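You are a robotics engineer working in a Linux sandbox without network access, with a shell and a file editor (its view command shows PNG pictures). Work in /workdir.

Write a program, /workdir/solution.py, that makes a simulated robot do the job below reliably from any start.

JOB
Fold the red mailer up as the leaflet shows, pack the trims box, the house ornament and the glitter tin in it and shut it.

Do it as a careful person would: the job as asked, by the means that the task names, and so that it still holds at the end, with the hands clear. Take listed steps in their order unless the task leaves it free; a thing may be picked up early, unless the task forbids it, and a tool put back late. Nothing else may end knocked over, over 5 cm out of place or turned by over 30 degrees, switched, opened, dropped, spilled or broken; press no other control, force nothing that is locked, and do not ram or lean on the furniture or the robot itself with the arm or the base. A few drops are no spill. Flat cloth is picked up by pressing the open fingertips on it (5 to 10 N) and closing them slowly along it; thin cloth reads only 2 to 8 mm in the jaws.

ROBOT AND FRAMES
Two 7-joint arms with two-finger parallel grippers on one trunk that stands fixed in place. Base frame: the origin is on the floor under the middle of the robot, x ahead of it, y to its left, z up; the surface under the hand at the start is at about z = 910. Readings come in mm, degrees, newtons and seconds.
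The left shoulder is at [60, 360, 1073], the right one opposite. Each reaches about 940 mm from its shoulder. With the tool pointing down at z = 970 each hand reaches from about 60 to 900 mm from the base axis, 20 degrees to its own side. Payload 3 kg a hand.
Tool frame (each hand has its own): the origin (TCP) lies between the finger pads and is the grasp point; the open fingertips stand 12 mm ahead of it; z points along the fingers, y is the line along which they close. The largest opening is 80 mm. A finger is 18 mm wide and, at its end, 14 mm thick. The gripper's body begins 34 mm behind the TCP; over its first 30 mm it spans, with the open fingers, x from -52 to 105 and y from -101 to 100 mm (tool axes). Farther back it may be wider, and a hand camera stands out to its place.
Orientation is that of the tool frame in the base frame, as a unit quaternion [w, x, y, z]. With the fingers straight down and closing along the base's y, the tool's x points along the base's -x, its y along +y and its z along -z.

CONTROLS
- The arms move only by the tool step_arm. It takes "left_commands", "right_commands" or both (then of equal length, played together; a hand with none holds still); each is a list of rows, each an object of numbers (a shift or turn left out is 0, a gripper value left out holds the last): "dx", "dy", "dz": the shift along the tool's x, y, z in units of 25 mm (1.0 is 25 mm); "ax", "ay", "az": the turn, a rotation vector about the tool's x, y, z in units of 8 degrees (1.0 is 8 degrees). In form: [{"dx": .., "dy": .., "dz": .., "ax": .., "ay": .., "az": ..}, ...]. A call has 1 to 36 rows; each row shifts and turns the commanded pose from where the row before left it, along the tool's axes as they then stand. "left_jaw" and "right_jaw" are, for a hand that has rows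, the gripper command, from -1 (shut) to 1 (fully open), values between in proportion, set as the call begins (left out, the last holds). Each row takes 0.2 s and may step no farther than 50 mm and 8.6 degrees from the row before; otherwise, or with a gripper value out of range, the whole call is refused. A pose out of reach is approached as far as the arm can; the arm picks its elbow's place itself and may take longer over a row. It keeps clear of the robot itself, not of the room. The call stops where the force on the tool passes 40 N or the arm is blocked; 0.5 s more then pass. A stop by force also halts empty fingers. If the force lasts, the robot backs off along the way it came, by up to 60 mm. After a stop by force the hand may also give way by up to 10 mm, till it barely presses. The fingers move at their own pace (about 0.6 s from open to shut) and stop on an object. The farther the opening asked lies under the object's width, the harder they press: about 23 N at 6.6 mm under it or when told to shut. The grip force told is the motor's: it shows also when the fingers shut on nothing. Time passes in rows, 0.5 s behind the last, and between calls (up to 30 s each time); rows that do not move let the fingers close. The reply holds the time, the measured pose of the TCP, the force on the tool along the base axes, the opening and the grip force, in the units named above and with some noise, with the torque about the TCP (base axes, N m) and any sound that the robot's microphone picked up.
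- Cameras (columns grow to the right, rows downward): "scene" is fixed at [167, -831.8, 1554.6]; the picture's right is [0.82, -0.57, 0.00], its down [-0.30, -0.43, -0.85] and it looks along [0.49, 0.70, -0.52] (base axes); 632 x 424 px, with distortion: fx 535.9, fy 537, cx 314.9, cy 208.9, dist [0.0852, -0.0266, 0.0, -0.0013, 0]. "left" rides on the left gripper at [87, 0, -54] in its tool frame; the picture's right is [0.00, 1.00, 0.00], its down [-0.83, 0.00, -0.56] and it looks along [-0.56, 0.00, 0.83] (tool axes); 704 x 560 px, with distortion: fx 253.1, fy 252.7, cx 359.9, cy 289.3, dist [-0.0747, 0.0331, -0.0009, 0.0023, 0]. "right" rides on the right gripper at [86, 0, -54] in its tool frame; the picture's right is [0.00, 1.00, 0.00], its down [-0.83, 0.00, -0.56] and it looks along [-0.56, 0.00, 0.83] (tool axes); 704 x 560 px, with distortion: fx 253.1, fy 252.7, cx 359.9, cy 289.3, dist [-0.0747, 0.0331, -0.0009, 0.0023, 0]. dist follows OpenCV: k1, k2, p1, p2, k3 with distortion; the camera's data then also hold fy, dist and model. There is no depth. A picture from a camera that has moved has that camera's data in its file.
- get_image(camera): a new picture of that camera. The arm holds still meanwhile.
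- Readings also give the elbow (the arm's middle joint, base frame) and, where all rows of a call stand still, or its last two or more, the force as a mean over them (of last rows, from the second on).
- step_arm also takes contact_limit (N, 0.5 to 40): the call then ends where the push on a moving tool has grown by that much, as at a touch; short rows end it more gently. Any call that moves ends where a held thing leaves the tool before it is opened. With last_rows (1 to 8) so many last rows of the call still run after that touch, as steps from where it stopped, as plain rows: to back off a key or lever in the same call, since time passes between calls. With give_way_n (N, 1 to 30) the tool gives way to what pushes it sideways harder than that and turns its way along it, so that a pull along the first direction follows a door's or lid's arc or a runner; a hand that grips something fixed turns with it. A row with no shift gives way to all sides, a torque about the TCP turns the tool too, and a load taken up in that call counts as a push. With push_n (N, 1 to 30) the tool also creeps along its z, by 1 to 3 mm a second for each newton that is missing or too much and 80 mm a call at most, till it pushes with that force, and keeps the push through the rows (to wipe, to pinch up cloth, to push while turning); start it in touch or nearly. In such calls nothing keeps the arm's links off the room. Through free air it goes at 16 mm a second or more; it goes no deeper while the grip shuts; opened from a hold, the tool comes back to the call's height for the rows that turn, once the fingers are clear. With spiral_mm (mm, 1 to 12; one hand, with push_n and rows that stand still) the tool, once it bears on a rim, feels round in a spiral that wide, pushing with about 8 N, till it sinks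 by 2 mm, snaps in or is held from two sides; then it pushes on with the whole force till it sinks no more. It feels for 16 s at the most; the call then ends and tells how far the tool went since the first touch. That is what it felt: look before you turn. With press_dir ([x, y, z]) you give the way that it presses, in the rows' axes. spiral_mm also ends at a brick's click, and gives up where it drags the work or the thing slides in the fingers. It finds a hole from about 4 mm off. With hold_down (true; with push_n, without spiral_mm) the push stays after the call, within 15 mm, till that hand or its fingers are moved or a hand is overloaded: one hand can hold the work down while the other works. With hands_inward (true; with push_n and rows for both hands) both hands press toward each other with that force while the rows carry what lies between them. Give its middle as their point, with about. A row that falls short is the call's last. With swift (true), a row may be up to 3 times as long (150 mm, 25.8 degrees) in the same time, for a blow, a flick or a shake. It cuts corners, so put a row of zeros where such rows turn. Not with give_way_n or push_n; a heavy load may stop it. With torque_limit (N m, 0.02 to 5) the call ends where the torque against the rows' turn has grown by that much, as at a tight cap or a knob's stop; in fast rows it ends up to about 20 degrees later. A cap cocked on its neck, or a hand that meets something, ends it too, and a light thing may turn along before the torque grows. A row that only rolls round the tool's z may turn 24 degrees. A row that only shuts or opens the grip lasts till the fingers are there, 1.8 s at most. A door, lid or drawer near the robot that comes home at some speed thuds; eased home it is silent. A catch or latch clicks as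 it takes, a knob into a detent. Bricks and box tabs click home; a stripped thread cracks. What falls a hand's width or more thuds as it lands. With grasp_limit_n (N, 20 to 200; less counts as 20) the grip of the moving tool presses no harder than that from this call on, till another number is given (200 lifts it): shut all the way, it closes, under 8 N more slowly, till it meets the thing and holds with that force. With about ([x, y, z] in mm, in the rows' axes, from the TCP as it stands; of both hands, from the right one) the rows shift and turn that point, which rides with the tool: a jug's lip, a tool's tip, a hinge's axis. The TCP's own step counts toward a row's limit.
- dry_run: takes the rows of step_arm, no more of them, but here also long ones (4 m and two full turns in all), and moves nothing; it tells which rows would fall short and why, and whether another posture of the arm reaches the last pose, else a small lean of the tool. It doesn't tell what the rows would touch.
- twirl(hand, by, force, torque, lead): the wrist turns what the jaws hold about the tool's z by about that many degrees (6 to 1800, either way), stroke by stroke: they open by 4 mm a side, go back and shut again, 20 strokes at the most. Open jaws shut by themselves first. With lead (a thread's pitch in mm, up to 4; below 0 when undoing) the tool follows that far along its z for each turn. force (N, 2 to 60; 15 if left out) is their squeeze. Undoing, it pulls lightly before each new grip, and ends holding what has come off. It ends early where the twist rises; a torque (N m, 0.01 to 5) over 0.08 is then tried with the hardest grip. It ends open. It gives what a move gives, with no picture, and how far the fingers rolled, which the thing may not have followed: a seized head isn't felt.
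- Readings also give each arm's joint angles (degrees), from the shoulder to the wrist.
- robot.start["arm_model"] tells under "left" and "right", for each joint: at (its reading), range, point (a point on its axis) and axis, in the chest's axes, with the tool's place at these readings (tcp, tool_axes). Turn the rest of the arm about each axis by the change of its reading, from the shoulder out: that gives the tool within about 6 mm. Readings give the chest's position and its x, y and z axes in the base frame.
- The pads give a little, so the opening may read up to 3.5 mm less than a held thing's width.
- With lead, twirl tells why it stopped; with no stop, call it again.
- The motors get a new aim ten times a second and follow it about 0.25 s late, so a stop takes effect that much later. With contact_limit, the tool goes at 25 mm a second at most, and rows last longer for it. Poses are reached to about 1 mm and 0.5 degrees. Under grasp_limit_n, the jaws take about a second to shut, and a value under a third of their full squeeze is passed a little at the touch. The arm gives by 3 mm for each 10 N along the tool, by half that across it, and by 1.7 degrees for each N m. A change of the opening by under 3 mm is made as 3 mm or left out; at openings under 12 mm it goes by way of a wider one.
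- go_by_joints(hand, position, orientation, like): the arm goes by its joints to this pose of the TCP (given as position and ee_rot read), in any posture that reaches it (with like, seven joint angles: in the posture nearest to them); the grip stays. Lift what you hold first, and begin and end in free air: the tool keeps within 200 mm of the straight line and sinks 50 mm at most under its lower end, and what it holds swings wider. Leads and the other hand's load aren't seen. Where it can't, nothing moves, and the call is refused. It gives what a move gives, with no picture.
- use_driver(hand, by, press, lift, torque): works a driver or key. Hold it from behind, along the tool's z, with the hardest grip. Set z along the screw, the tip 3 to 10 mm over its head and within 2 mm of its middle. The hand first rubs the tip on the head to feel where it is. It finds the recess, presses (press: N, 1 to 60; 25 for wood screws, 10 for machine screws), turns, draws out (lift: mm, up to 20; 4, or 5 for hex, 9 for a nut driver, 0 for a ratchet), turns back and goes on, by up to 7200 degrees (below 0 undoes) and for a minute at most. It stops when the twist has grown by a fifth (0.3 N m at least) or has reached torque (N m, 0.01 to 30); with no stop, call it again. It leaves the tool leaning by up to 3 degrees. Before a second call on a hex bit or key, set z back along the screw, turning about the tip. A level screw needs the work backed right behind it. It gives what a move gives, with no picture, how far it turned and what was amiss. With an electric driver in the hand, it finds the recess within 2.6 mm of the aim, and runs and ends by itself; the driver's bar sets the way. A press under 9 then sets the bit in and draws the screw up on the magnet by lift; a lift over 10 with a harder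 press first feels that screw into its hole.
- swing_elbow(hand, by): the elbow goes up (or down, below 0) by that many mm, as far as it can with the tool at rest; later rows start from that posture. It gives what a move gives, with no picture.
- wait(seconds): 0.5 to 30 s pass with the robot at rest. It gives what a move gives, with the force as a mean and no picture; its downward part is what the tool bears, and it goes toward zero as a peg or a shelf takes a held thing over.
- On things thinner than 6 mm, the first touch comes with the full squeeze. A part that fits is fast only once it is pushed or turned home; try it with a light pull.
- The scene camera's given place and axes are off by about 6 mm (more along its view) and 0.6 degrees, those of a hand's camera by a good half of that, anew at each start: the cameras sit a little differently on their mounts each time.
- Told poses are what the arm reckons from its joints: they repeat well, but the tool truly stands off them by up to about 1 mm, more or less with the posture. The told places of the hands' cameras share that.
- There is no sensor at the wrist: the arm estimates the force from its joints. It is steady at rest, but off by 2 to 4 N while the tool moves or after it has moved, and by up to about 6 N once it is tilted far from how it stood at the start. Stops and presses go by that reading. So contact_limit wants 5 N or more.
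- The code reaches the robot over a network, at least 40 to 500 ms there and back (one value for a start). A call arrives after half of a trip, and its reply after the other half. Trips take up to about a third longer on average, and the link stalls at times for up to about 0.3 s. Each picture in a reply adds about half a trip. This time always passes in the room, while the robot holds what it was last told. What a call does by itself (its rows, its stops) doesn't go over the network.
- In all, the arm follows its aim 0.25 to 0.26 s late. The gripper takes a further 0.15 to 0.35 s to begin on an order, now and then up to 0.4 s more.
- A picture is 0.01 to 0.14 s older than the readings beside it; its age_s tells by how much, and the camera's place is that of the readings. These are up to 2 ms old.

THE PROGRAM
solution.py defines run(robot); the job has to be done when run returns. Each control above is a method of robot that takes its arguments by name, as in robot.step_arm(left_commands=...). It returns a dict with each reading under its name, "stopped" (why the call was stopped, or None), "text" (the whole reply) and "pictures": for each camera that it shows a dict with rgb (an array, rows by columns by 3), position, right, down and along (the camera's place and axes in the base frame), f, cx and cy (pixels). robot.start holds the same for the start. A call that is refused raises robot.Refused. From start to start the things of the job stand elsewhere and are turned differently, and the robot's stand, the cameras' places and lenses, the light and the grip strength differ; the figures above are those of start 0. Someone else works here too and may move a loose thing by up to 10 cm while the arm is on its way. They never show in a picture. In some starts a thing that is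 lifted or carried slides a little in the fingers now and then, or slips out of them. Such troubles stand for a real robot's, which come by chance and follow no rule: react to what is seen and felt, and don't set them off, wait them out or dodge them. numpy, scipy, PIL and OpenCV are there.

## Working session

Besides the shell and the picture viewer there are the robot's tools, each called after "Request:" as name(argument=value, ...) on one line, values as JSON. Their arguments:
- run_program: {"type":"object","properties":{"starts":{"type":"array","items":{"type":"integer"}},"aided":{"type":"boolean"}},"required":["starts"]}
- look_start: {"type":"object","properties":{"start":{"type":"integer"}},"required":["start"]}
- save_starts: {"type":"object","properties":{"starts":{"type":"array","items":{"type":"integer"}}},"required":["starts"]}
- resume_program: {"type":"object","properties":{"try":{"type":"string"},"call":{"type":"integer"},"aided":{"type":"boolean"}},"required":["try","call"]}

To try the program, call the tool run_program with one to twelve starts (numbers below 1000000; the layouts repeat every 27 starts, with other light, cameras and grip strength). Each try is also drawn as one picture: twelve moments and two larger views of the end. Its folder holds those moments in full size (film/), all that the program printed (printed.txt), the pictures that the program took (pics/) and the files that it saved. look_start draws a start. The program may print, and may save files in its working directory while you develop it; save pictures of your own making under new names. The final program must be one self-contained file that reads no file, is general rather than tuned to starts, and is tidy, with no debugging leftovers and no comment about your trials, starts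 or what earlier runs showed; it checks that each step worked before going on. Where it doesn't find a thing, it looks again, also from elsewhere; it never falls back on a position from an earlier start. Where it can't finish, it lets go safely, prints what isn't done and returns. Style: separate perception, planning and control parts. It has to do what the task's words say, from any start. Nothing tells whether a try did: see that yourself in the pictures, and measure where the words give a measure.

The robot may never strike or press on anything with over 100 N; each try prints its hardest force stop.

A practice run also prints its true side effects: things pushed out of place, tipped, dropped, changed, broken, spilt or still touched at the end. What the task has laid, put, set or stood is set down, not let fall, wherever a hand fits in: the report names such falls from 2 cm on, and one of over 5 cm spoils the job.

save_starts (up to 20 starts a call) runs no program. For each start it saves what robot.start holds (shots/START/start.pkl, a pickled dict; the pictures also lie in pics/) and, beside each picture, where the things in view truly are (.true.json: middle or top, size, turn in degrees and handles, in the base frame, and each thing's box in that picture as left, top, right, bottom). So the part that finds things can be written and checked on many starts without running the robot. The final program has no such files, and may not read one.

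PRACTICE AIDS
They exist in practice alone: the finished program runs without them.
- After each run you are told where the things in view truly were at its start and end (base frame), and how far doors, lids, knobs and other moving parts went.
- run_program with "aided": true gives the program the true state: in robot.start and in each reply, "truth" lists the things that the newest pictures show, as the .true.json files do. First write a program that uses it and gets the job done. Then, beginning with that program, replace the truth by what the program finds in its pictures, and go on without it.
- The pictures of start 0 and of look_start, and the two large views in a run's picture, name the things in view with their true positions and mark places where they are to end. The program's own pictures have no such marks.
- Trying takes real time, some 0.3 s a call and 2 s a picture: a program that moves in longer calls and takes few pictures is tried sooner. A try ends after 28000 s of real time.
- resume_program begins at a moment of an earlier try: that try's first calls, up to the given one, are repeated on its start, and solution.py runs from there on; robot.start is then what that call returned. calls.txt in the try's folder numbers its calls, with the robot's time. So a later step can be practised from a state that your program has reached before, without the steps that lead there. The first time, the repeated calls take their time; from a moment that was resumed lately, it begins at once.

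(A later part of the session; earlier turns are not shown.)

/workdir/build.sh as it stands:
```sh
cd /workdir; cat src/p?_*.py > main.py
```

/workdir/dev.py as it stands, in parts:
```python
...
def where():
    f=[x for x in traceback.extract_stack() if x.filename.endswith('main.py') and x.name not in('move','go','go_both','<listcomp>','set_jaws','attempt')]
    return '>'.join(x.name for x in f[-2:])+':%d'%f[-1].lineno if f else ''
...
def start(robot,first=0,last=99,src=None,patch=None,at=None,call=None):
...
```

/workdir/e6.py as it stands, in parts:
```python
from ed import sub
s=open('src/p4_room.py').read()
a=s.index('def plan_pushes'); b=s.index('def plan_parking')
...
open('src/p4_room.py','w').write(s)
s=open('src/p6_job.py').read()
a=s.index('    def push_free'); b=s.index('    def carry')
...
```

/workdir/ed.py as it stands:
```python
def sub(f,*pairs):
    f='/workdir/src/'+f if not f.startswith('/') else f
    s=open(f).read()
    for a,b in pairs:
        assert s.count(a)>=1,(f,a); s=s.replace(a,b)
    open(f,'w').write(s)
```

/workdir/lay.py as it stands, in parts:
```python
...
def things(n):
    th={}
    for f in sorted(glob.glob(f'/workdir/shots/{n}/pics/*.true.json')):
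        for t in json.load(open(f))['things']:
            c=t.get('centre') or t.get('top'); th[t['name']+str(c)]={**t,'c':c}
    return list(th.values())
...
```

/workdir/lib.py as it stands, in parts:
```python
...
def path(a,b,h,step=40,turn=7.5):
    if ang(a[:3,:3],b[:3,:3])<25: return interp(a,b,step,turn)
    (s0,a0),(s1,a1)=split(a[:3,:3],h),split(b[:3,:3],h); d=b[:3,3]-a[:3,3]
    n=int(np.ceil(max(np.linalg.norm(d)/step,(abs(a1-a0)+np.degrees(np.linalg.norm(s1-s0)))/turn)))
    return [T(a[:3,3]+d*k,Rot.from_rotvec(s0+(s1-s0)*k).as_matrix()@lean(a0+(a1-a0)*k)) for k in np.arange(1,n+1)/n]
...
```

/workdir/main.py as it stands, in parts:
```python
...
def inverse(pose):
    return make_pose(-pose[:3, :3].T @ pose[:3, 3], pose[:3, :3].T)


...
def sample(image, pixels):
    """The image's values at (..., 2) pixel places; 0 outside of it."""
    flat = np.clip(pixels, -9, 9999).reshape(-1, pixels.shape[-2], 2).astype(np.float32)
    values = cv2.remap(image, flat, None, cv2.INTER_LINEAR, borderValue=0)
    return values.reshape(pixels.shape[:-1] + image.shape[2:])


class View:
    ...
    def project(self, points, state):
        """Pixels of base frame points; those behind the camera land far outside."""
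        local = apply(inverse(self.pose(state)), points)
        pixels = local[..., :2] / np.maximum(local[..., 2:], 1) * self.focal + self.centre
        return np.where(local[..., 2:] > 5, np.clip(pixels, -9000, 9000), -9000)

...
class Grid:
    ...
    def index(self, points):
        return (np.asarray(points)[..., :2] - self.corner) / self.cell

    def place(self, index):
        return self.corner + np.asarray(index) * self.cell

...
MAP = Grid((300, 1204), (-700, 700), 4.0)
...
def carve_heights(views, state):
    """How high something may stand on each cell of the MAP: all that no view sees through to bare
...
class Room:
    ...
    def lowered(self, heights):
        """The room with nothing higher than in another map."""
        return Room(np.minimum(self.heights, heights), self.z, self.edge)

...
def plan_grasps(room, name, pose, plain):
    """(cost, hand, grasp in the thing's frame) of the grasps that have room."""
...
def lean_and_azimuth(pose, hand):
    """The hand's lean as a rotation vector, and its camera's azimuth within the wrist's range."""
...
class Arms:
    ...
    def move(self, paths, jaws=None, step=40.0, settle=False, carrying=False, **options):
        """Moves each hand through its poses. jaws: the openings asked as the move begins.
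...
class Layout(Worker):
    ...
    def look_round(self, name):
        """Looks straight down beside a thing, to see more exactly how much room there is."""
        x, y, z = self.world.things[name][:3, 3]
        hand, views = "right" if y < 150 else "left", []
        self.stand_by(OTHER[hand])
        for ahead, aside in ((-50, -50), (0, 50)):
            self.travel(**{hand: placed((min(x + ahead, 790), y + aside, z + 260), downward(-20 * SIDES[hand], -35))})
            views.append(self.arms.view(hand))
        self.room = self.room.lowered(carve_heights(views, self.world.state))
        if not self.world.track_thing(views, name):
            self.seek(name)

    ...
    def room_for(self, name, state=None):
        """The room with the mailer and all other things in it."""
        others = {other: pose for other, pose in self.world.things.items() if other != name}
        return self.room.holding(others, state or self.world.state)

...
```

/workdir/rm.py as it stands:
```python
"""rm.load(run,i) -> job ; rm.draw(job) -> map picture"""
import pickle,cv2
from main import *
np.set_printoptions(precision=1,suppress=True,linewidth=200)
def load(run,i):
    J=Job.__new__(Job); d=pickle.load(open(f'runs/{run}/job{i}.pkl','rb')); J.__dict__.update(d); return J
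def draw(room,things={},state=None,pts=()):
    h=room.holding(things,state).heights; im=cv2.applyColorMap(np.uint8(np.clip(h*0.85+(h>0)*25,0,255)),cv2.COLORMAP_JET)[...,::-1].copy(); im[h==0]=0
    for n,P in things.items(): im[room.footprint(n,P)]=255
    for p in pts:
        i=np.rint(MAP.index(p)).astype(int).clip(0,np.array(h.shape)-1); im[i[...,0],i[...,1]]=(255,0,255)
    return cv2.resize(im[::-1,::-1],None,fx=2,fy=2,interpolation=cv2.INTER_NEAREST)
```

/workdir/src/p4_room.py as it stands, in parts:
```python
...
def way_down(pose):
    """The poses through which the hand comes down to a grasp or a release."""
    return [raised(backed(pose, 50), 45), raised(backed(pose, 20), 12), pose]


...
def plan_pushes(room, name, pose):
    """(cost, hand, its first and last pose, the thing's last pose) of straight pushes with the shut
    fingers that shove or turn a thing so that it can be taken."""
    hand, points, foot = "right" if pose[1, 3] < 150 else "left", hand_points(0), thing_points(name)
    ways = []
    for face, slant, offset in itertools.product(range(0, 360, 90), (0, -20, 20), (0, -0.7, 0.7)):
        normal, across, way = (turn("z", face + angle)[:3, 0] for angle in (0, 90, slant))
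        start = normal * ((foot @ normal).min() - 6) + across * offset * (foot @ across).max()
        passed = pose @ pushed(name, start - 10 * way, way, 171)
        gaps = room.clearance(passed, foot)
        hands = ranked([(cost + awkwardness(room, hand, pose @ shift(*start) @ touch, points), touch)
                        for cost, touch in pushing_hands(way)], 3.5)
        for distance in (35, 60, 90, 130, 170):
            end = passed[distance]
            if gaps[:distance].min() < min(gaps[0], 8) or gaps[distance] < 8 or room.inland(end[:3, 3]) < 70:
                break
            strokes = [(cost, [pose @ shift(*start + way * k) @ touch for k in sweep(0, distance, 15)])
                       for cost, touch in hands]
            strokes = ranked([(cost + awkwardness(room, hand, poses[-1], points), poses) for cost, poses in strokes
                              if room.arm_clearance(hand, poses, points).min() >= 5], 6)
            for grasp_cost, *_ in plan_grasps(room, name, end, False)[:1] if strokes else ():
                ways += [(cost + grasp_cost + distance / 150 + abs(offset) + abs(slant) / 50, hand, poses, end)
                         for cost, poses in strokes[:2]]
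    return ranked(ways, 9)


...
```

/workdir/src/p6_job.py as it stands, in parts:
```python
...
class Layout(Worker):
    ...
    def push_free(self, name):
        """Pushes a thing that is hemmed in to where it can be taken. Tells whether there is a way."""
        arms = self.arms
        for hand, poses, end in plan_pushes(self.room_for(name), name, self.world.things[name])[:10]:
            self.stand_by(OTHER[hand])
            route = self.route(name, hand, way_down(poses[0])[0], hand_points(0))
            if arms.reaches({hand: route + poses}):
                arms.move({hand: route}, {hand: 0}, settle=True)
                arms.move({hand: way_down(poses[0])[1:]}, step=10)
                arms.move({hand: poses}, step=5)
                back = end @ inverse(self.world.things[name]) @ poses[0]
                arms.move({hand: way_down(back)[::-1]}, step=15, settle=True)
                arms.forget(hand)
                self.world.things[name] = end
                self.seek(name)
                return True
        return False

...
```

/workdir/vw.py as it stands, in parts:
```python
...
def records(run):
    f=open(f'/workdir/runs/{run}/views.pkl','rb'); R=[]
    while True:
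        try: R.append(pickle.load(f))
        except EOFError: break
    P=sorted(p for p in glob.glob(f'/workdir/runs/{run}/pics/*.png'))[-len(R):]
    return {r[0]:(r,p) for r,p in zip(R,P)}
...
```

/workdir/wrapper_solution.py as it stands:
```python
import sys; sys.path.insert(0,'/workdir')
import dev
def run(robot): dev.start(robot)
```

```bash
cd /workdir && python - <<'E'
import ed
ed.sub('p6_job.py',
('for hand, poses, end in plan_pushes','for _, hand, poses, end in plan_pushes'),
('''                back = end @ inverse(self.world.things[name]) @ poses[0]
                arms.move({hand: way_down(back)[::-1]}, step=15, settle=True)
''','''                arms.move({hand: way_down(poses[-2])[::-1]}, step=15, settle=True)
'''))
ed.sub('p4_room.py',('(cost, hand, its first and last pose, the thing\'s last pose)','(cost, hand, its poses, the thing\'s last pose)'))
E
bash build.sh; cat > solution.py <<'E'
import sys; sys.path.insert(0,'/workdir')
import dev
def run(robot): dev.start(robot,8,11,src='100_start13')
E
```

```text
(no output)
```

Request:
resume_program(try="100_start13", call=400, aided=true)

```text
start 13: the program ran to its end; ended at 812 s after 117 calls; force stops 0; side effects: none; picture: runs/103_start13/film.png
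truly, at the start (base frame, mm): red mailer middle [665.0, 127.0, 911.0], turned -57.0 degrees; trims box middle [809.0, -215.0, 919.0], turned -9.0 degrees; red mailer inside top [668.0, 129.0, 913.0], turned -57.0 degrees; house ornament middle [586.0, -210.0, 919.0], turned 132.0 degrees; glitter tin middle [722.0, -197.0, 919.0], turned -149.0 degrees; window wall middle [492.0, -340.0, 949.0], turned -135.0 degrees; window wall middle [522.0, -370.0, 949.0], turned -135.0 degrees; red door gable middle [552.0, -400.0, 975.0], turned -135.0 degrees; red mailer left wall top middle [573.0, 270.0, 911.0], turned to 0.0 degrees (shut 90.0, open 0.0); red mailer left outer wall middle [593.0, 238.0, 911.0], turned to -0.0 degrees (shut 90.0, open 0.0); red mailer left inner wall middle [553.0, 300.0, 911.0], turned to 0.0 degrees (shut 90.0, open 0.0); snowy tree middle [615.0, -307.0, 957.0], turned -90.0 degrees; red mailer left back ear middle [673.0, 273.0, 911.0], turned to 0.0 degrees (shut 90.0, open 0.0); red mailer left front ear middle [528.0, 180.0, 911.0], turned to -0.0 degrees (shut 90.0, open 0.0); blue window gable middle [581.0, -430.0, 975.0], turned -135.0 degrees; wall holder middle [537.0, -385.0, 919.0], turned -135.0 degrees
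truly, at the end (base frame, mm): red mailer middle [576.0, 154.0, 911.0], turned -89.0 degrees; trims box middle [811.0, -262.0, 919.0], turned 18.0 degrees; red mailer inside top [580.0, 154.0, 913.0], turned -89.0 degrees; house ornament middle [586.0, -210.0, 919.0], turned 132.0 degrees; glitter tin middle [686.0, -120.0, 919.0], turned -61.0 degrees; leaflet middle [985.0, -299.0, 1043.0], turned -84.0 degrees; red mailer left lid wing middle [630.0, 267.0, 1032.0], turned to -0.6 degrees (shut 90.0, open 0.0); red mailer left wall top middle [575.0, 250.0, 980.0], turned to 89.5 degrees (shut 90.0, open 0.0); snowy tree middle [668.0, -360.0, 957.0], turned -90.0 degrees; snowy tree middle [615.0, -307.0, 957.0], turned -90.0 degrees; red mailer left outer wall middle [575.0, 253.0, 946.0], turned to 89.6 degrees (shut 90.0, open 0.0); red mailer tuck flap middle [631.0, 155.0, 1115.0], turned to 1.3 degrees (shut 90.0, open 0.0); red mailer right lid wing middle [633.0, 43.0, 1032.0], turned to -1.0 degrees (shut 90.0, open 0.0); red mailer lid middle [631.0, 155.0, 1032.0], turned to 0.6 degrees (shut 90.0, open 0.0); red mailer front wall middle [521.0, 154.0, 945.0], turned to 89.2 degrees (shut 90.0, open 0.0); dishwasher tablet middle [670.0, 410.0, 917.0], turned -66.0 degrees
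truly, parts that move: red mailer left wall top turns from 90 (shut) to 0 (open) degrees: 0 at the start, -0.1 to 99.4 on the way, 89.5 at the end; red mailer left outer wall turns from 90 (shut) to 0 (open) degrees: -0 at the start, -0 to 90.4 on the way, 89.6 at the end; red mailer left inner wall turns from 90 (shut) to 0 (open) degrees: 0 at the start, 0 to 108.4 on the way, 89.9 at the end; red mailer left back ear turns from 90 (shut) to 0 (open) degrees: 0 at the start, -25.1 to 135.4 on the way, 89.5 at the end; red mailer left front ear turns from 90 (shut) to 0 (open) degrees: -0 at the start, -31.9 to 125.7 on the way, 89.5 at the end; red mailer right front ear turns from 90 (shut) to 0 (open) degrees: -0 at the start, -31.9 to 123.4 on the way, 89.5 at the end; red mailer front wall turns from 90 (shut) to 0 (open) degrees: 0 at the start, 0 to 148.5 on the way, 89.2 at the end; red mailer right outer wall turns from 90 (shut) to 0 (open) degrees: -0 at the start, -1.6 to 90.4 on the way, 89.6 at the end
Trying to pack the trims box: there is no room to take the trims box.
Trying to pack the trims box: there is no room to take the trims box.
Trying to pack the trims box: there is no room to take the trims box.
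Trying to pack the trims box: there is no room to take the trims box.
Trying to pack the trims box: there is no room to take the trims box.
```

```bash
cd /workdir && cut -c1-220 runs/103_start13/log.txt | head -70
```

```text
== 8 pack the trims box call 400 t=596
  .#402 t=599 stand_by>travel:1628 l p[ 430  390 1190] F[0 0 1] w29.5 g0  | [-11 -34   5 134   3  80  -8]
  .#404 t=605 look_round>travel:1628 r p[ 759 -259 1172] F[0 0 0] w19.5 g0  | [  -8   12   20  100  -32   42 -130]
  .#407 t=607 look_round>travel:1628 r p[ 790 -162 1169] F[-2  0 -1] w19.5 g0  | [  -1   23   24   84  -40   53 -121]
 #408 trims box True [ 810 -217   -9] err (array([ 0.9, -1.7,  0. ,  0.4]), 0) [370.6 229.6   9. ]
  .#409 t=613 stand_by>travel:1628 l p[ 430  390 1190] F[1 0 1] w29.5 g0  | [-11 -34   5 134   3  80  -7]
  .#412 t=620 pick_up>push_free:1761 r p[ 779 -141 1018] F[ 0 -1  0] w0.0 g27  | [ 22  30  -2  90 -31  43  69]
  .#414 t=623 pick_up>push_free:1762 r p[ 801 -153  928] F[ 0 -1 -2] w0.0 g28  | [ 22  40  -5  88 -33  35  72]
  .#416 MOVED trims box [ 809 -215  919   -9] -> [ 811 -262  919   19    0] since 414
  .#416 t=628 pick_up>push_free:1763 r p[ 758 -233  929] F[-1  1 -1] w0.0 g27  | [ 18  30  -8 105 -37  26  71]
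  .#418 t=630 pick_up>push_free:1764 r p[ 743 -207 1016] F[ 0  0 -1] w0.0 g28  | [ 20  21  -5 106 -33  35  68]
  .#419 t=632 stand_by>travel:1628 l p[ 430  390 1190] F[ 0  0 -1] w29.5 g0  | [-11 -34   5 134   3  80  -7]
  .#421 t=635 seek>travel:1628 r p[ 700 -252 1201] F[ 0  0 -1] w0.0 g27  | [10 10  0 89 -2 71 11]
  .#423 t=641 stand_by>travel:1628 l p[ 430  390 1190] F[0 0 0] w29.5 g0  | [-11 -34   5 134   3  81  -8]
  .#425 t=648 stand_by>travel:1628 l p[ 430  390 1190] F[-1 -1  0] w29.5 g0  | [-11 -34   5 134   3  80  -7]
  .#428 t=656 pick_up>come_over:1715 r p[ 714 -180 1020] F[-1  0  0] w70.0 g0  | [ 18  23   0  95 -17  59 -94]
  .#429 t=657 pick_up>come_over:1715 r p[ 714 -181 1020] F[0 0 0] w70.0 g0  | [ 18  23   0  95 -17  59 -94]
 #430 glitter tin True [ 723 -197    3] err (array([  0.8,  -0. ,   0. , -28.5]), 0) [351.8 142.8   9. ]
  .#432 t=659 pick_up>grip:1744 r p[ 719 -190  958] F[-1 -1  0] w70.0 g0  | [ 17  28   0  98 -18  52 -94]
  .#433 t=660 pick_up>grip:1745 r p[ 721 -194  926] F[-1 -1  0] w70.0 g0  | [ 17  30   0  99 -19  48 -93]
  .#434 t=663 pick_up>grip:1746 r p[ 721 -194  925] F[-1  0  0] w50.2 g35  HELD[1.9 0.2 6.8] tilt 1 | [ 17  30   0  99 -19  48 -93]
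  .#435 MOVED glitter tin [ 723 -197  919 -149] -> [ 720 -193  950 -149    1] since 434
  .#435 t=664 pick_up>grip:1747 r p[ 719 -190  956] F[ 0 -1 -1] w50.2 g35  HELD[1.1 0.2 6.9] tilt 1 | [ 17  28   0  98 -19  52 -94]
  .#438 MOVED glitter tin [ 720 -193  950 -149] -> [ 682 -122  951  -62    1] since 435
  .#438 t=669 park>carry:1784 r p[ 680 -124  957] F[ 0  0 -1] w50.2 g35  HELD[ 1.4 -0.3  6.5] tilt 1 | [  -3   23   25  112  -12   32 -182]
  .#439 MOVED glitter tin [ 682 -122  951  -62] -> [ 686 -120  921  -61    1] since 438
  .#439 t=671 clear_round>park:1799 r p[ 683 -122  926] F[-1  0 -1] w50.2 g35  HELD[ 2.  -0.2  6.1] tilt 1 | [  -2   26   24  112  -14   30 -181]
  .#440 t=672 clear_round>park:1800 r p[ 683 -122  926] F[-1  0 -1] w70.2 g0  | [  -2   26   24  112  -14   30 -181]
  .#442 t=674 park>come_over:1715 r p[ 672 -128 1019] F[-2  0 -1] w70.2 g0  | [  -4   16   26  112   -7   39 -186]
 #443 glitter tin True [ 686 -120   89] err (array([  0.3,  -0.1,   0. , -29.8]), 0) [274.4 107.6   9. ]
== TROUBLE #443 there is no room to take the trims box
  .#444 t=679 stand_by>travel:1628 l p[ 430  390 1190] F[0 1 1] w29.5 g0  | [-11 -34   5 134   3  80  -8]
  .#446 t=687 seek>travel:1628 r p[ 700 -261 1200] F[ 0  1 -1] w70.2 g0  | [ 1  9  9 90 -4 71 11]
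  .#449 t=693 look>retire:1549 r p[ 466   -9 1144] F[ 0  0 -1] w70.2 g0  | [ 28 -19  12 140  16  24 -17]
  .#451 t=696 look>retire:1549 l p[ 464  312 1144] F[1 0 2] w29.5 g0  | [  9 -42  -8 154  26  43 -58]
 #453 begin>look 0.85 [576 154 -89] err [-0.1 -0.4 -0.4]
  .#455 t=700 stand_by>travel:1628 l p[ 430  390 1190] F[0 0 1] w29.5 g0  | [-13 -34   6 134   3  80  -8]
  .#457 t=706 look_round>travel:1628 r p[ 760 -313 1170] F[ 0  0 -1] w70.2 g0  | [  16   10  -11  103  -21   37 -141]
  .#460 t=708 look_round>travel:1628 r p[ 791 -212 1170] F[-1  1 -1] w70.2 g0  | [  21   19   -8   90  -24   44 -132]
 #461 trims box True [ 812 -265   18] err (array([ 1.2, -2.6,  0. ,  0. ]), 0) [418.  230.9   9. ]
== TROUBLE #461 there is no room to take the trims box
  .#462 t=714 stand_by>travel:1628 l p[ 430  390 1190] F[0 0 1] w29.5 g0  | [-13 -34   6 134   3  80  -8]
  .#464 t=720 seek>travel:1628 r p[ 700 -265 1200] F[1 0 0] w70.2 g0  | [ 24  10 -17  90   2  71   7]
  .#467 t=726 look>retire:1549 r p[ 468   -7 1146] F[-1  1 -1] w70.2 g0  | [ 51 -18 -10 140   0  23  -5]
  #468 go_by_joints retire>take_posture:1432  [  4 -22  36 139  33  27 -29] [-13 -34   6 134   3  80  -8]
  .#470 t=732 look>retire:1549 l p[ 465  312 1145] F[0 1 2] w29.5 g0  | [  8 -41  -7 154  28  43 -60]
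 #472 begin>look 0.85 [576 153 -89] err [-0.1 -0.7 -0.4]
  .#474 t=736 stand_by>travel:1628 l p[ 430  390 1190] F[0 1 0] w29.5 g0  | [-14 -35   7 134   4  80  -9]
  .#476 t=742 look_round>travel:1628 r p[ 761 -312 1170] F[-1  1  0] w70.2 g0  | [  -8   10   15  102  -28   40 -137]
  .#479 t=744 look_round>travel:1628 r p[ 790 -213 1171] F[-1  0 -1] w70.2 g0  | [   0   19   17   89  -34   47 -127]
 #480 trims box True [ 812 -265   18] err (array([ 1.1, -2.7,  0. , -0.1]), 0) [417.6 231.1   9. ]
== TROUBLE #480 there is no room to take the trims box
  .#481 t=749 stand_by>travel:1628 l p[ 430  390 1190] F[ 0 -1  0] w29.5 g0  | [-14 -34   7 134   4  80  -9]
  .#483 t=756 seek>travel:1628 r p[ 700 -265 1200] F[ 0  0 -1] w70.2 g0  | [ 4  9  6 90 -3 71 10]
  .#486 t=762 look>retire:1549 r p[ 468   -8 1146] F[-1  1  0] w70.2 g0  | [ 28 -19  12 140  16  24 -17]
  .#488 t=765 look>retire:1549 l p[ 464  312 1145] F[1 2 2] w29.5 g0  | [  6 -41  -6 154  29  44 -60]
 #490 begin>look 0.83 [576 153 -89] err [-0.1 -0.9 -0.5]
  .#492 t=769 stand_by>travel:1628 l p[ 429  390 1190] F[0 0 0] w29.5 g0  | [-16 -34   8 134   5  81 -10]
  .#494 t=775 look_round>travel:1628 r p[ 760 -314 1169] F[-1  1 -1] w70.2 g0  | [  16   10  -10  103  -21   37 -141]
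  .#497 t=777 look_round>travel:1628 r p[ 790 -212 1170] F[0 0 0] w70.2 g0  | [  21   18   -7   90  -23   44 -133]
 #498 trims box True [ 812 -264   18] err (array([ 1.2, -2.4,  0. , -0.1]), 0) [417.3 231.2   9. ]
== TROUBLE #498 there is no room to take the trims box
  .#499 t=782 stand_by>travel:1628 l p[ 430  390 1190] F[0 0 1] w29.5 g0  | [-16 -35   8 134   5  80  -9]
  .#501 t=788 seek>travel:1628 r p[ 700 -265 1200] F[-1 -1  0] w70.2 g0  | [ 24  10 -17  90   1  70   7]
  .#504 t=794 look>retire:1549 r p[ 467   -7 1145] F[-1  1 -2] w70.2 g0  | [ 51 -18 -10 140  -1  23  -4]
  #505 go_by_joints retire>take_posture:1432  [  4 -22  36 139  33  28 -29] [-16 -35   8 134   5  80  -9]
  .#507 t=800 look>retire:1549 l p[ 465  313 1145] F[0 1 2] w29.5 g0  | [  5 -41  -5 154  30  44 -61]
 #509 begin>look 0.84 [576 153 -89] err [-0.1 -0.8 -0.4]
  .#511 t=804 stand_by>travel:1628 l p[ 431  390 1190] F[ 0  0 -1] w29.5 g0  | [-17 -35   9 134   5  80 -10]
  .#513 t=810 look_round>travel:1628 r p[ 760 -313 1169] F[0 0 0] w70.2 g0  | [  -8   10   15  103  -28   38 -137]
```

```bash
cd /workdir && cat vw.py && ls runs/103_start13/pics | head -12 && python - <<'E'
import cv2,numpy as np,glob
f=sorted(glob.glob('runs/103_start13/pics/*right.png'))[:3]; print(f)
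cv2.imwrite('view/a.png',np.hstack([cv2.imread(x) for x in f[-2:]]))
E
sed -n 1,110p src/p2_see.py
```

```text
"""vw.views(run) -> {call: (View, state, things, truth)} from a dev run"""
import pickle,glob,numpy as np
from PIL import Image
from main import *
def records(run):
    f=open(f'/workdir/runs/{run}/views.pkl','rb'); R=[]
    while True:
        try: R.append(pickle.load(f))
        except EOFError: break
    P=sorted(p for p in glob.glob(f'/workdir/runs/{run}/pics/*.png'))[-len(R):]
    return {r[0]:(r,p) for r,p in zip(R,P)}
def view(rec):
    (n,c,pic,rd,st,th,tr),p=rec
    class Rb: start=rd
    return Arms(Rb).view(c,{**pic,'rgb':np.array(Image.open(p).convert('RGB'))}),st,th,tr
446_left.json
446_left.png
452_right.json
452_right.png
455_right.json
455_right.png
469_right.json
469_right.png
478_right.json
478_right.png
491_right.json
491_right.png
['runs/103_start13/pics/452_right.png', 'runs/103_start13/pics/455_right.png', 'runs/103_start13/pics/469_right.png']

# =================================================================================================
# Perception
# =================================================================================================

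MOUNT_KEYS = {camera: [f"{camera} mount {i}" for i in range(6)] for camera in (*SIDES, "scene")}


def sample(image, pixels):
    """The image's values at (..., 2) pixel places; 0 outside of it."""
    flat = np.clip(pixels, -9, 9999).reshape(-1, pixels.shape[-2], 2).astype(np.float32)
    values = cv2.remap(image, flat, None, cv2.INTER_LINEAR, borderValue=0)
    return values.reshape(pixels.shape[:-1] + image.shape[2:])


class View:
    """A picture without its distortion, with what in it is red and what the robot hides."""

    def __init__(self, camera, picture, hands):
        """hands: name: (pose, opening, elbow) at the time of the picture."""
        self.camera = camera
        self.focal = np.array([picture["f"], picture.get("fy", picture["f"])])
        self.centre = np.array([picture["cx"], picture["cy"]])
        axes = np.column_stack([picture[key] for key in ("right", "down", "along")])
        self.told = make_pose(picture["position"], Rotation.from_matrix(axes).as_matrix())
        lens = np.diag([*self.focal, 1.0])
        lens[:2, 2] = self.centre
        distortion = np.array(picture.get("dist", np.zeros(5)), float)
        rgb = np.asarray(picture["rgb"], np.float32)
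        self.rgb = cv2.GaussianBlur(cv2.undistort(rgb, lens, distortion), (0, 0), 0.6)
        covered = cv2.undistort(np.ones(rgb.shape[:2], np.float32), lens, distortion) > 0.99
        shown = (covered & ~self._robot_mask(hands)).astype(np.uint8)
        self.shown = cv2.erode(shown, np.ones((7, 7)), borderValue=0).astype(np.float32)
        r, g, b = cv2.split(self.rgb)
        self.red_level = np.maximum(np.minimum(r - g, r - 2 * g + b), 0)
        self.red = np.clip((self.red_level / (r + 12) - 0.12) / 0.3, 0, 1)

    def pose(self, state):
        """The camera's pose, corrected by the mount errors that the state holds."""
        error = [state.get(key, 0.0) for key in MOUNT_KEYS[self.camera]]
        return self.told @ make_pose(error[:3], Rotation.from_rotvec(error[3:], True).as_matrix())

    def project(self, points, state):
        """Pixels of base frame points; those behind the camera land far outside."""
        local = apply(inverse(self.pose(state)), points)
        pixels = local[..., :2] / np.maximum(local[..., 2:], 1) * self.focal + self.centre
        return np.where(local[..., 2:] > 5, np.clip(pixels, -9000, 9000), -9000)

    def rays(self, pixels, state):
        local = np.concatenate([(pixels - self.centre) / self.focal, np.ones_like(pixels[:, :1])], 1)
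        return local @ self.pose(state)[:3, :3].T

    def _robot_mask(self, hands):
        mask = np.zeros(self.rgb.shape[:2], np.uint8)
        cube = np.array(corners((-55, 55), (-55, 55), (-55, 55)))
        for name, (pose, opening, elbow) in hands.items():
            parts = [apply(pose, part) for part in hand_parts(opening)]
            if name == self.camera:
                parts = parts[:1] + parts[6:]
            else:
                parts.append(np.vstack([apply(pose, (0, 0, -WRIST)) + cube, elbow + cube]))
            for part in parts:
                pixels = self.project(wire_points(part, 9), {})
                pixels = pixels[pixels[:, 0] > -9000]
                if len(pixels) > 2:
                    cv2.fillConvexPoly(mask, cv2.convexHull(pixels.astype(np.int32)), 1)
        margin = 5 if self.camera == "scene" else 17
        return cv2.dilate(mask, np.ones((margin, margin))) > 0


class Rims:
    """Points along the rims of all panels, and the panels' outlines as half planes."""

    def __init__(self, spacing=5.0):
        points, normals, panel, self.planes = [], [], [], []
        for index, (*_, outline) in enumerate(PANELS.values()):
            outline = np.array(outline, float)
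            planes = []
            for a, b in zip(outline, np.roll(outline, -1, 0)):
                length = np.linalg.norm(b - a)
                normal = np.array([b[1] - a[1], a[0] - b[0]]) / length
                normal *= np.sign(normal @ (a - outline.mean(0)))
                planes.append([*normal, -normal @ a])
                count = max(1, int(length / spacing))
                points += [a + (b - a) * (k + 0.5) / count for k in range(count)]
                normals += [normal] * count
                panel += [index] * count
            self.planes.append(np.array(planes))
        self.points, self.normals, self.panel = np.array(points), np.array(normals), np.array(panel)
        self.cut = np.array([not self._is_crease(p) for p in self.points])

    def _is_crease(self, point):
        return sum((planes[:, :2] @ point + planes[:, 2]).max() < 0.1 for planes in self.planes) > 1

    def depths(self, poses, eye, rays):
        """For each ray from the eye, how many ray lengths away it meets the nearest panel."""
        nearest = np.full(len(rays), np.inf)
        for pose, planes in zip(poses, self.planes):
            start, along = apply(inverse(pose), eye), rays @ pose[:3, :3]
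            depth = (CARD * (start[2] > CARD / 2) - start[2]) / (along[:, 2] + 1e-9)
            spot = start[:2] + depth[:, None] * along[:, :2]
            hit = (depth > 0) & ((spot @ planes[:, :2].T + planes[:, 2]).max(1) < 0)
            nearest = np.where(hit, np.minimum(nearest, depth), nearest)
        return nearest

    def contour(self, view, state):
        """The rim points at which red should end in this view: their panels, their places on
        these, their pixels and the outward directions there."""
        poses, eye = panel_poses(state), view.pose(state)[:3, 3]
        eyes = np.array([apply(inverse(pose), eye) for pose in poses])[self.panel]
```

View /workdir/view/a.png

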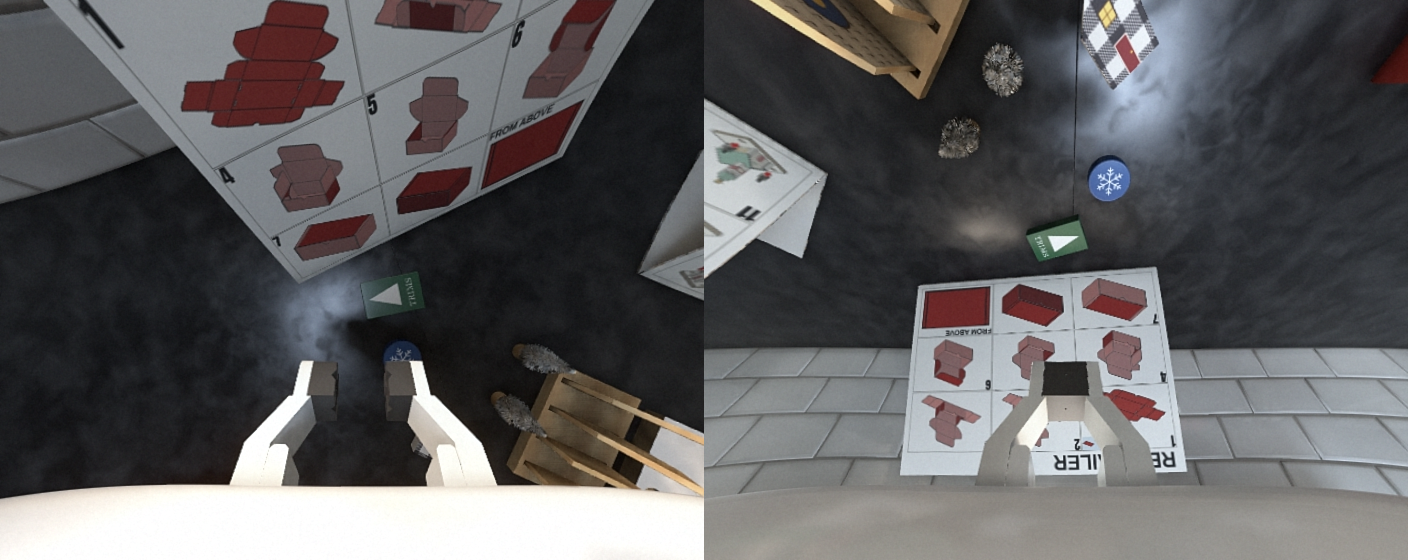

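```bash
cd /workdir && cat >> src/p3_things.py <<'E'


def slope_heights(views, state, place):
    """The same where a printed face, such as the leaflet's, leans back behind a place. Two views
    show such a face alike only if it is taken to lie where it does."""
    greys = [np.log(view.rgb.mean(-1) + 20) for view in views]
    prints = [(cv2.GaussianBlur(grey, (0, 0), 1.5) - cv2.GaussianBlur(grey, (0, 0), 6)) * view.shown
              for grey, view in zip(greys, views)]

    def likeness(y, height, face, pool):
        foot, skew, lean = face
        points = np.stack([foot + skew * (y - place[1]) + lean * height, y, state["z"] + height], -1)
        a, b = (sample(image, view.project(points, state)) for image, view in zip(prints, views))
        return pool(a * b) / np.sqrt((pool(a * a) + 1e-3) * (pool(b * b) + 1e-3))

    patch = np.meshgrid(place[1] + np.arange(-120, 121, 6), np.arange(10, 151, 5.0))
    face, steps = np.array([place[0] + 110, 0, 0.6]), np.array([7, 0.08, 0.16])
    for counts in ((13, 3, 2), (2, 2, 2), (2, 2, 2), (2, 2, 2)):
        options = face + steps * list(itertools.product(*(range(-count, count + 1) for count in counts)))
        face, steps = max(options, key=lambda option: likeness(*patch, option, np.mean)), steps / 2
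    heights = np.maximum((MAP.x - face[0] - face[1] * (MAP.y - place[1])) / max(face[2], 0.1), 0)
    alike = likeness(MAP.y, heights, face, partial(ndimage.gaussian_filter, sigma=24 / MAP.cell)) > 0.6
    return np.where(alike & (likeness(*patch, face, np.mean) > 0.6), heights + 10, 500)
E
python - <<'E'
import ed
ed.sub('p6_job.py',('''        self.room = self.room.lowered(carve_heights(views, self.world.state))
''','''        self.room = self.room.lowered(np.minimum(carve_heights(views, self.world.state),
                                                 slope_heights(views, self.world.state, (x, y))))
'''))
E
bash build.sh; cat > t22.py <<'E'
import rm,vw,time,main
from main import *
R=vw.records('103_start13'); print([(k,v[0][1]) for k,v in R.items()][:12])
j=rm.load('100_start13',8); n='trims box'
ims=[]
for ks in ((405,408),(458,461)):
    V=[vw.view(R[k]) for k in ks]; views=[v[0] for v in V]; st=V[0][1]; P=V[0][2][n]
    t=time.time(); H=slope_heights(views,st,P[:2,3]); print(time.time()-t)
    i=np.rint(MAP.index(np.array([[x,-215,910.] for x in range(860,1100,16)]))).astype(int); print(H[i[:,0],i[:,1]])
    j.room=j.room.lowered(np.minimum(carve_heights(views,st),H)); j.world.things=V[0][2]
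    room=j.room_for(n); G=plan_grasps(room,n,P,False); print(len(G),[(round(c,1),h,lean_and_azimuth(P@g,h)) for c,h,g in G[:4]],len(plan_grasps(room,n,P,True)))
    ims.append(rm.draw(j.room,j.world.things,st))
cv2.imwrite('view/a.png',np.hstack(ims)[...,::-1])
E
python t22.py
```

```text
[(405, 'right'), (408, 'right'), (422, 'right'), (430, 'right'), (443, 'right'), (447, 'right'), (452, 'right'), (453, 'left'), (458, 'right'), (461, 'right'), (465, 'right'), (471, 'right')]
0.6160893440246582
[ 10.   10.   27.9  56.4  85.  113.6 142.2 170.7 199.3 227.9 500.  500.  500.  500.  500. ]
8 [(np.float64(2.0), 'right', (array([ 18.7, -10.6,   0. ]), np.float64(-98.49682904631987))), (np.float64(2.5), 'right', (array([ 17.1, -10.3,   0. ]), np.float64(-121.08398859490592))), (np.float64(2.5), 'right', (array([ 33.4, -12.7,   0. ]), np.float64(-99.61007558904038))), (np.float64(2.6), 'right', (array([ 16.1, -14.2,   0. ]), np.float64(-110.49682904631987)))] 0
0.485745906829834
[ 10.   10.   31.2  58.8  86.4 114.  141.5 169.1 196.7 224.3 500.  500.  500.  500.  500. ]
20 [(np.float64(1.7), 'right', (array([ -5.6, -16. ,  -0. ]), np.float64(-46.67749136732016))), (np.float64(1.7), 'right', (array([ -8.8, -14.5,  -0. ]), np.float64(-58.67749136732013))), (np.float64(1.9), 'right', (array([ -9.2, -19.4,  -0. ]), np.float64(-226.3195555270804))), (np.float64(2.2), 'right', (array([-11.6, -12.4,  -0. ]), np.float64(-70.67749136732016)))] 0
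```

View /workdir/view/a.png

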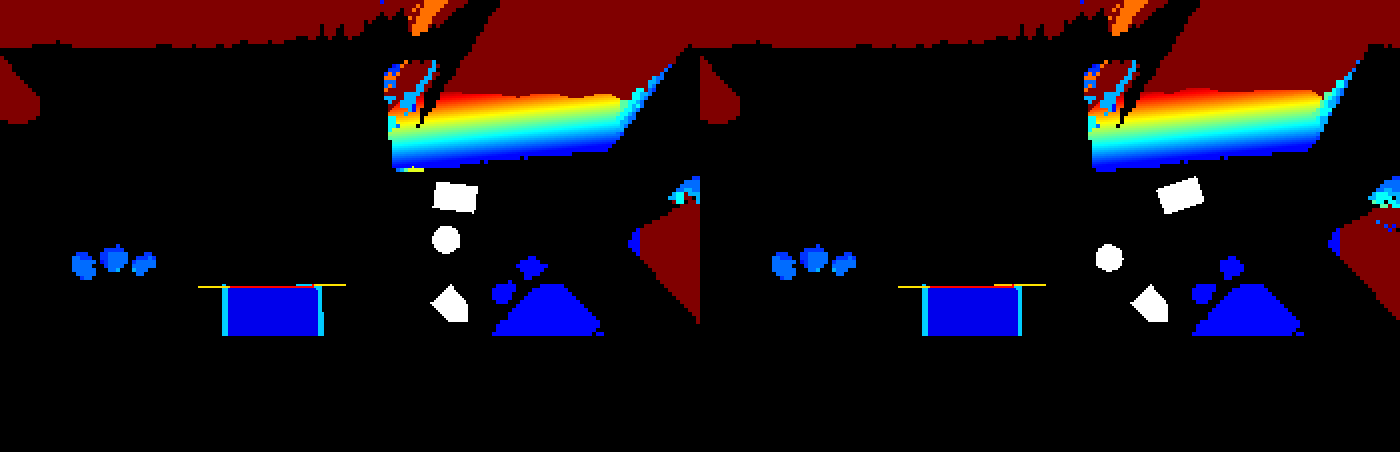

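```bash
cd /workdir && python - <<'E'
import ed
ed.sub('p3_things.py',('''    heights = np.maximum((MAP.x - face[0] - face[1] * (MAP.y - place[1])) / max(face[2], 0.1), 0)
''','''    behind = MAP.x - face[0] - face[1] * (MAP.y - place[1])
    heights = np.maximum(behind, 0) / max(face[2], 0.1)
'''),('np.where(alike & (likeness(*patch','np.where(alike & (behind > -20) & (likeness(*patch'))
E
bash build.sh; python t22.py | cut -c1-420
```

```text
[(405, 'right'), (408, 'right'), (422, 'right'), (430, 'right'), (443, 'right'), (447, 'right'), (452, 'right'), (453, 'left'), (458, 'right'), (461, 'right'), (465, 'right'), (471, 'right')]
0.5679507255554199
[500.   10.   27.9  56.4  85.  113.6 142.2 170.7 199.3 227.9 500.  500.  500.  500.  500. ]
0 [] 0
0.3713967800140381
[ 10.   10.   31.2  58.8  86.4 114.  141.5 169.1 196.7 224.3 500.  500.  500.  500.  500. ]
3 [(np.float64(2.2), 'right', (array([-20. , -29.7,  -0. ]), np.float64(-225.2063089843599))), (np.float64(2.2), 'right', (array([-25.9, -23.5,  -0. ]), np.float64(-227.73239597849437))), (np.float64(2.5), 'right', (array([-25.7, -24.9,  -0. ]), np.float64(-237.2063089843599)))] 0
```

Request:
resume_program(try="100_start13", call=400, aided=true)

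```text
start 13: the program ran to its end; ended at 798 s after 130 calls; force stops 0; side effects: none; picture: runs/104_start13/film.png
truly, at the start (base frame, mm): red mailer middle [665.0, 127.0, 911.0], turned -57.0 degrees; trims box middle [809.0, -215.0, 919.0], turned -9.0 degrees; red mailer inside top [668.0, 129.0, 913.0], turned -57.0 degrees; house ornament middle [586.0, -210.0, 919.0], turned 132.0 degrees; glitter tin middle [722.0, -197.0, 919.0], turned -149.0 degrees; window wall middle [492.0, -340.0, 949.0], turned -135.0 degrees; window wall middle [522.0, -370.0, 949.0], turned -135.0 degrees; red door gable middle [552.0, -400.0, 975.0], turned -135.0 degrees; red mailer left wall top middle [573.0, 270.0, 911.0], turned to 0.0 degrees (shut 90.0, open 0.0); red mailer left outer wall middle [593.0, 238.0, 911.0], turned to -0.0 degrees (shut 90.0, open 0.0); red mailer left inner wall middle [553.0, 300.0, 911.0], turned to 0.0 degrees (shut 90.0, open 0.0); snowy tree middle [615.0, -307.0, 957.0], turned -90.0 degrees; red mailer left back ear middle [673.0, 273.0, 911.0], turned to 0.0 degrees (shut 90.0, open 0.0); red mailer left front ear middle [528.0, 180.0, 911.0], turned to -0.0 degrees (shut 90.0, open 0.0); blue window gable middle [581.0, -430.0, 975.0], turned -135.0 degrees; wall holder middle [537.0, -385.0, 919.0], turned -135.0 degrees
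truly, at the end (base frame, mm): red mailer middle [576.0, 153.0, 911.0], turned -89.0 degrees; trims box middle [580.0, 207.0, 922.0], turned 89.0 degrees; red mailer inside top [580.0, 153.0, 913.0], turned -89.0 degrees; house ornament middle [579.0, 99.0, 922.0], turned -89.0 degrees; glitter tin middle [573.0, 152.0, 922.0], turned -135.0 degrees; red mailer left lid wing middle [630.0, 265.0, 1032.0], turned to -0.6 degrees (shut 90.0, open 0.0); red mailer right lid wing middle [632.0, 41.0, 1032.0], turned to -0.9 degrees (shut 90.0, open 0.0); red mailer left wall top middle [575.0, 248.0, 980.0], turned to 89.5 degrees (shut 90.0, open 0.0); red mailer right wall top middle [577.0, 57.0, 980.0], turned to 88.6 degrees (shut 90.0, open 0.0); red mailer tuck flap middle [630.0, 153.0, 1115.0], turned to 1.3 degrees (shut 90.0, open 0.0); red mailer left outer wall middle [575.0, 251.0, 946.0], turned to 89.6 degrees (shut 90.0, open 0.0); red mailer right outer wall middle [577.0, 54.0, 946.0], turned to 89.6 degrees (shut 90.0, open 0.0); red mailer left inner wall middle [575.0, 244.0, 946.0], turned to 89.9 degrees (shut 90.0, open 0.0); red mailer right inner wall middle [577.0, 61.0, 946.0], turned to 90.8 degrees (shut 90.0, open 0.0); red mailer lid middle [631.0, 153.0, 1032.0], turned to 0.6 degrees (shut 90.0, open 0.0); red mailer front wall middle [521.0, 152.0, 945.0], turned to 89.2 degrees (shut 90.0, open 0.0)
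truly, parts that move: red mailer left wall top turns from 90 (shut) to 0 (open) degrees: 0 at the start, 0 to 89.5 on the way, 89.5 at the end; red mailer left outer wall turns from 90 (shut) to 0 (open) degrees: -0 at the start, -0 to 89.6 on the way, 89.6 at the end; red mailer left inner wall turns from 90 (shut) to 0 (open) degrees: 0 at the start, 0 to 89.9 on the way, 89.9 at the end; red mailer left back ear turns from 90 (shut) to 0 (open) degrees: 0 at the start, 0 to 0 on the way, 0 at the end; red mailer left front ear turns from 90 (shut) to 0 (open) degrees: -0 at the start, -0 to 89.5 on the way, 89.5 at the end; red mailer right lid wing turns from 90 (shut) to 0 (open) degrees: -1 at the start, -1 to -0.9 on the way, -0.9 at the end; red mailer left lid wing turns from 90 (shut) to 0 (open) degrees: -0.6 at the start, -0.6 to -0.6 on the way, -0.6 at the end; red mailer right wall top turns from 90 (shut) to 0 (open) degrees: 88.7 at the start, 88.6 to 88.7 on the way, 88.6 at the end
```

```bash
cd /workdir && cut -c1-200 runs/104_start13/log.txt | grep -E "MOVED|push_free|==|DRY" | head -50
```

```text
== 8 pack the trims box call 400 t=596
  .#412 t=617 pick_up>push_free:1786 r p[ 788 -153 1017] F[-1  1 -2] w0.0 g27  | [  -3   31   24   94  -43   36 -126]
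  .#414 t=620 pick_up>push_free:1787 r p[ 813 -156  928] F[-1  0  0] w0.0 g28  | [   0   42   19   88  -48   31 -122]
  .#415 MOVED trims box [ 809 -215  919   -9] -> [ 805 -244  919   -9    0] since 414
  .#415 t=622 pick_up>push_free:1788 r p[ 808 -191  929] F[ 0  0 -2] w0.0 g27  | [  -4   40   19   92  -48   28 -124]
  .#417 t=625 pick_up>push_free:1789 r p[ 785 -176 1017] F[ 0 -1  0] w0.0 g28  | [  -6   29   24   97  -42   34 -128]
  .#433 MOVED trims box [ 804 -246  919    6] -> [ 800 -241  949    6    0] since 432
  .#436 MOVED trims box [ 800 -241  949    6] -> [721 -84 950 103   0] since 433
  .#437 MOVED trims box [721 -84 950 103] -> [726 -81 920 103   0] since 436
  .#451 MOVED trims box [725 -80 919 104] -> [723 -80 951 104   0] since 450
  .#453 MOVED trims box [723 -80 951 104] -> [ 580  190 1018   90   20] since 451
  .#457 MOVED trims box [ 580  190 1018   90] -> [580 202 934  90  20] since 455
  .#458 MOVED trims box [580 202 934  90] -> [580 206 922  90   0] since 457
== 9 pack the house ornament call 469 t=706
  .#482 MOVED house ornament [ 586 -211  919  132] -> [ 588 -209  951  132    0] since 481
  .#484 MOVED house ornament [ 588 -209  951  132] -> [ 497  -85 1086  -40   21] since 482
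  .#486 MOVED house ornament [ 497  -85 1086  -40] -> [ 579  118 1018  -90   20] since 484
  .#490 MOVED house ornament [ 579  118 1018  -90] -> [579 106 934 -90  20] since 488
  .#491 MOVED house ornament [579 106 934 -90] -> [579 101 922 -90   0] since 490
== 10 pack the glitter tin call 503 t=760
  .#514 MOVED glitter tin [ 723 -195  919 -148] -> [ 721 -196  951 -148    0] since 513
  .#516 MOVED glitter tin [ 721 -196  951 -148] -> [ 573  150 1025 -135    0] since 514
  .#520 MOVED glitter tin [ 573  150 1025 -135] -> [ 573  151  940 -135    0] since 518
  .#521 MOVED glitter tin [ 573  151  940 -135] -> [ 573  152  922 -135    0] since 520
== END call 530 t=798
```

```bash
cd /workdir && cp wrapper_solution.py solution.py && cat tr.sh last.sh
```

```text
# bash tr.sh RUN [before] : the moves before each trouble
for d in /workdir/runs/$1*; do echo "-- $(basename $d) $(tail -1 $d/log.txt | cut -c1-60)"; grep -aE -B${2:-4} "${3:-TROUBLE|Traceback}" $d/log.txt | sed -E 's/ \| \[.*//' | cut -c1-${W:-170}; done
# bash last.sh RUN [tail] [pattern]: the log without single moves
for d in /workdir/runs/$1*; do echo "-- $(basename $d) $(grep -a '^Trying' $d/printed.txt | cut -c1-150 | tr '\n' ' ')"; grep -v '^  \.#' $d/log.txt | grep -E "${3:-.}" | tail -n ${2:-200} | cut -c1-${W:-190}; done
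```

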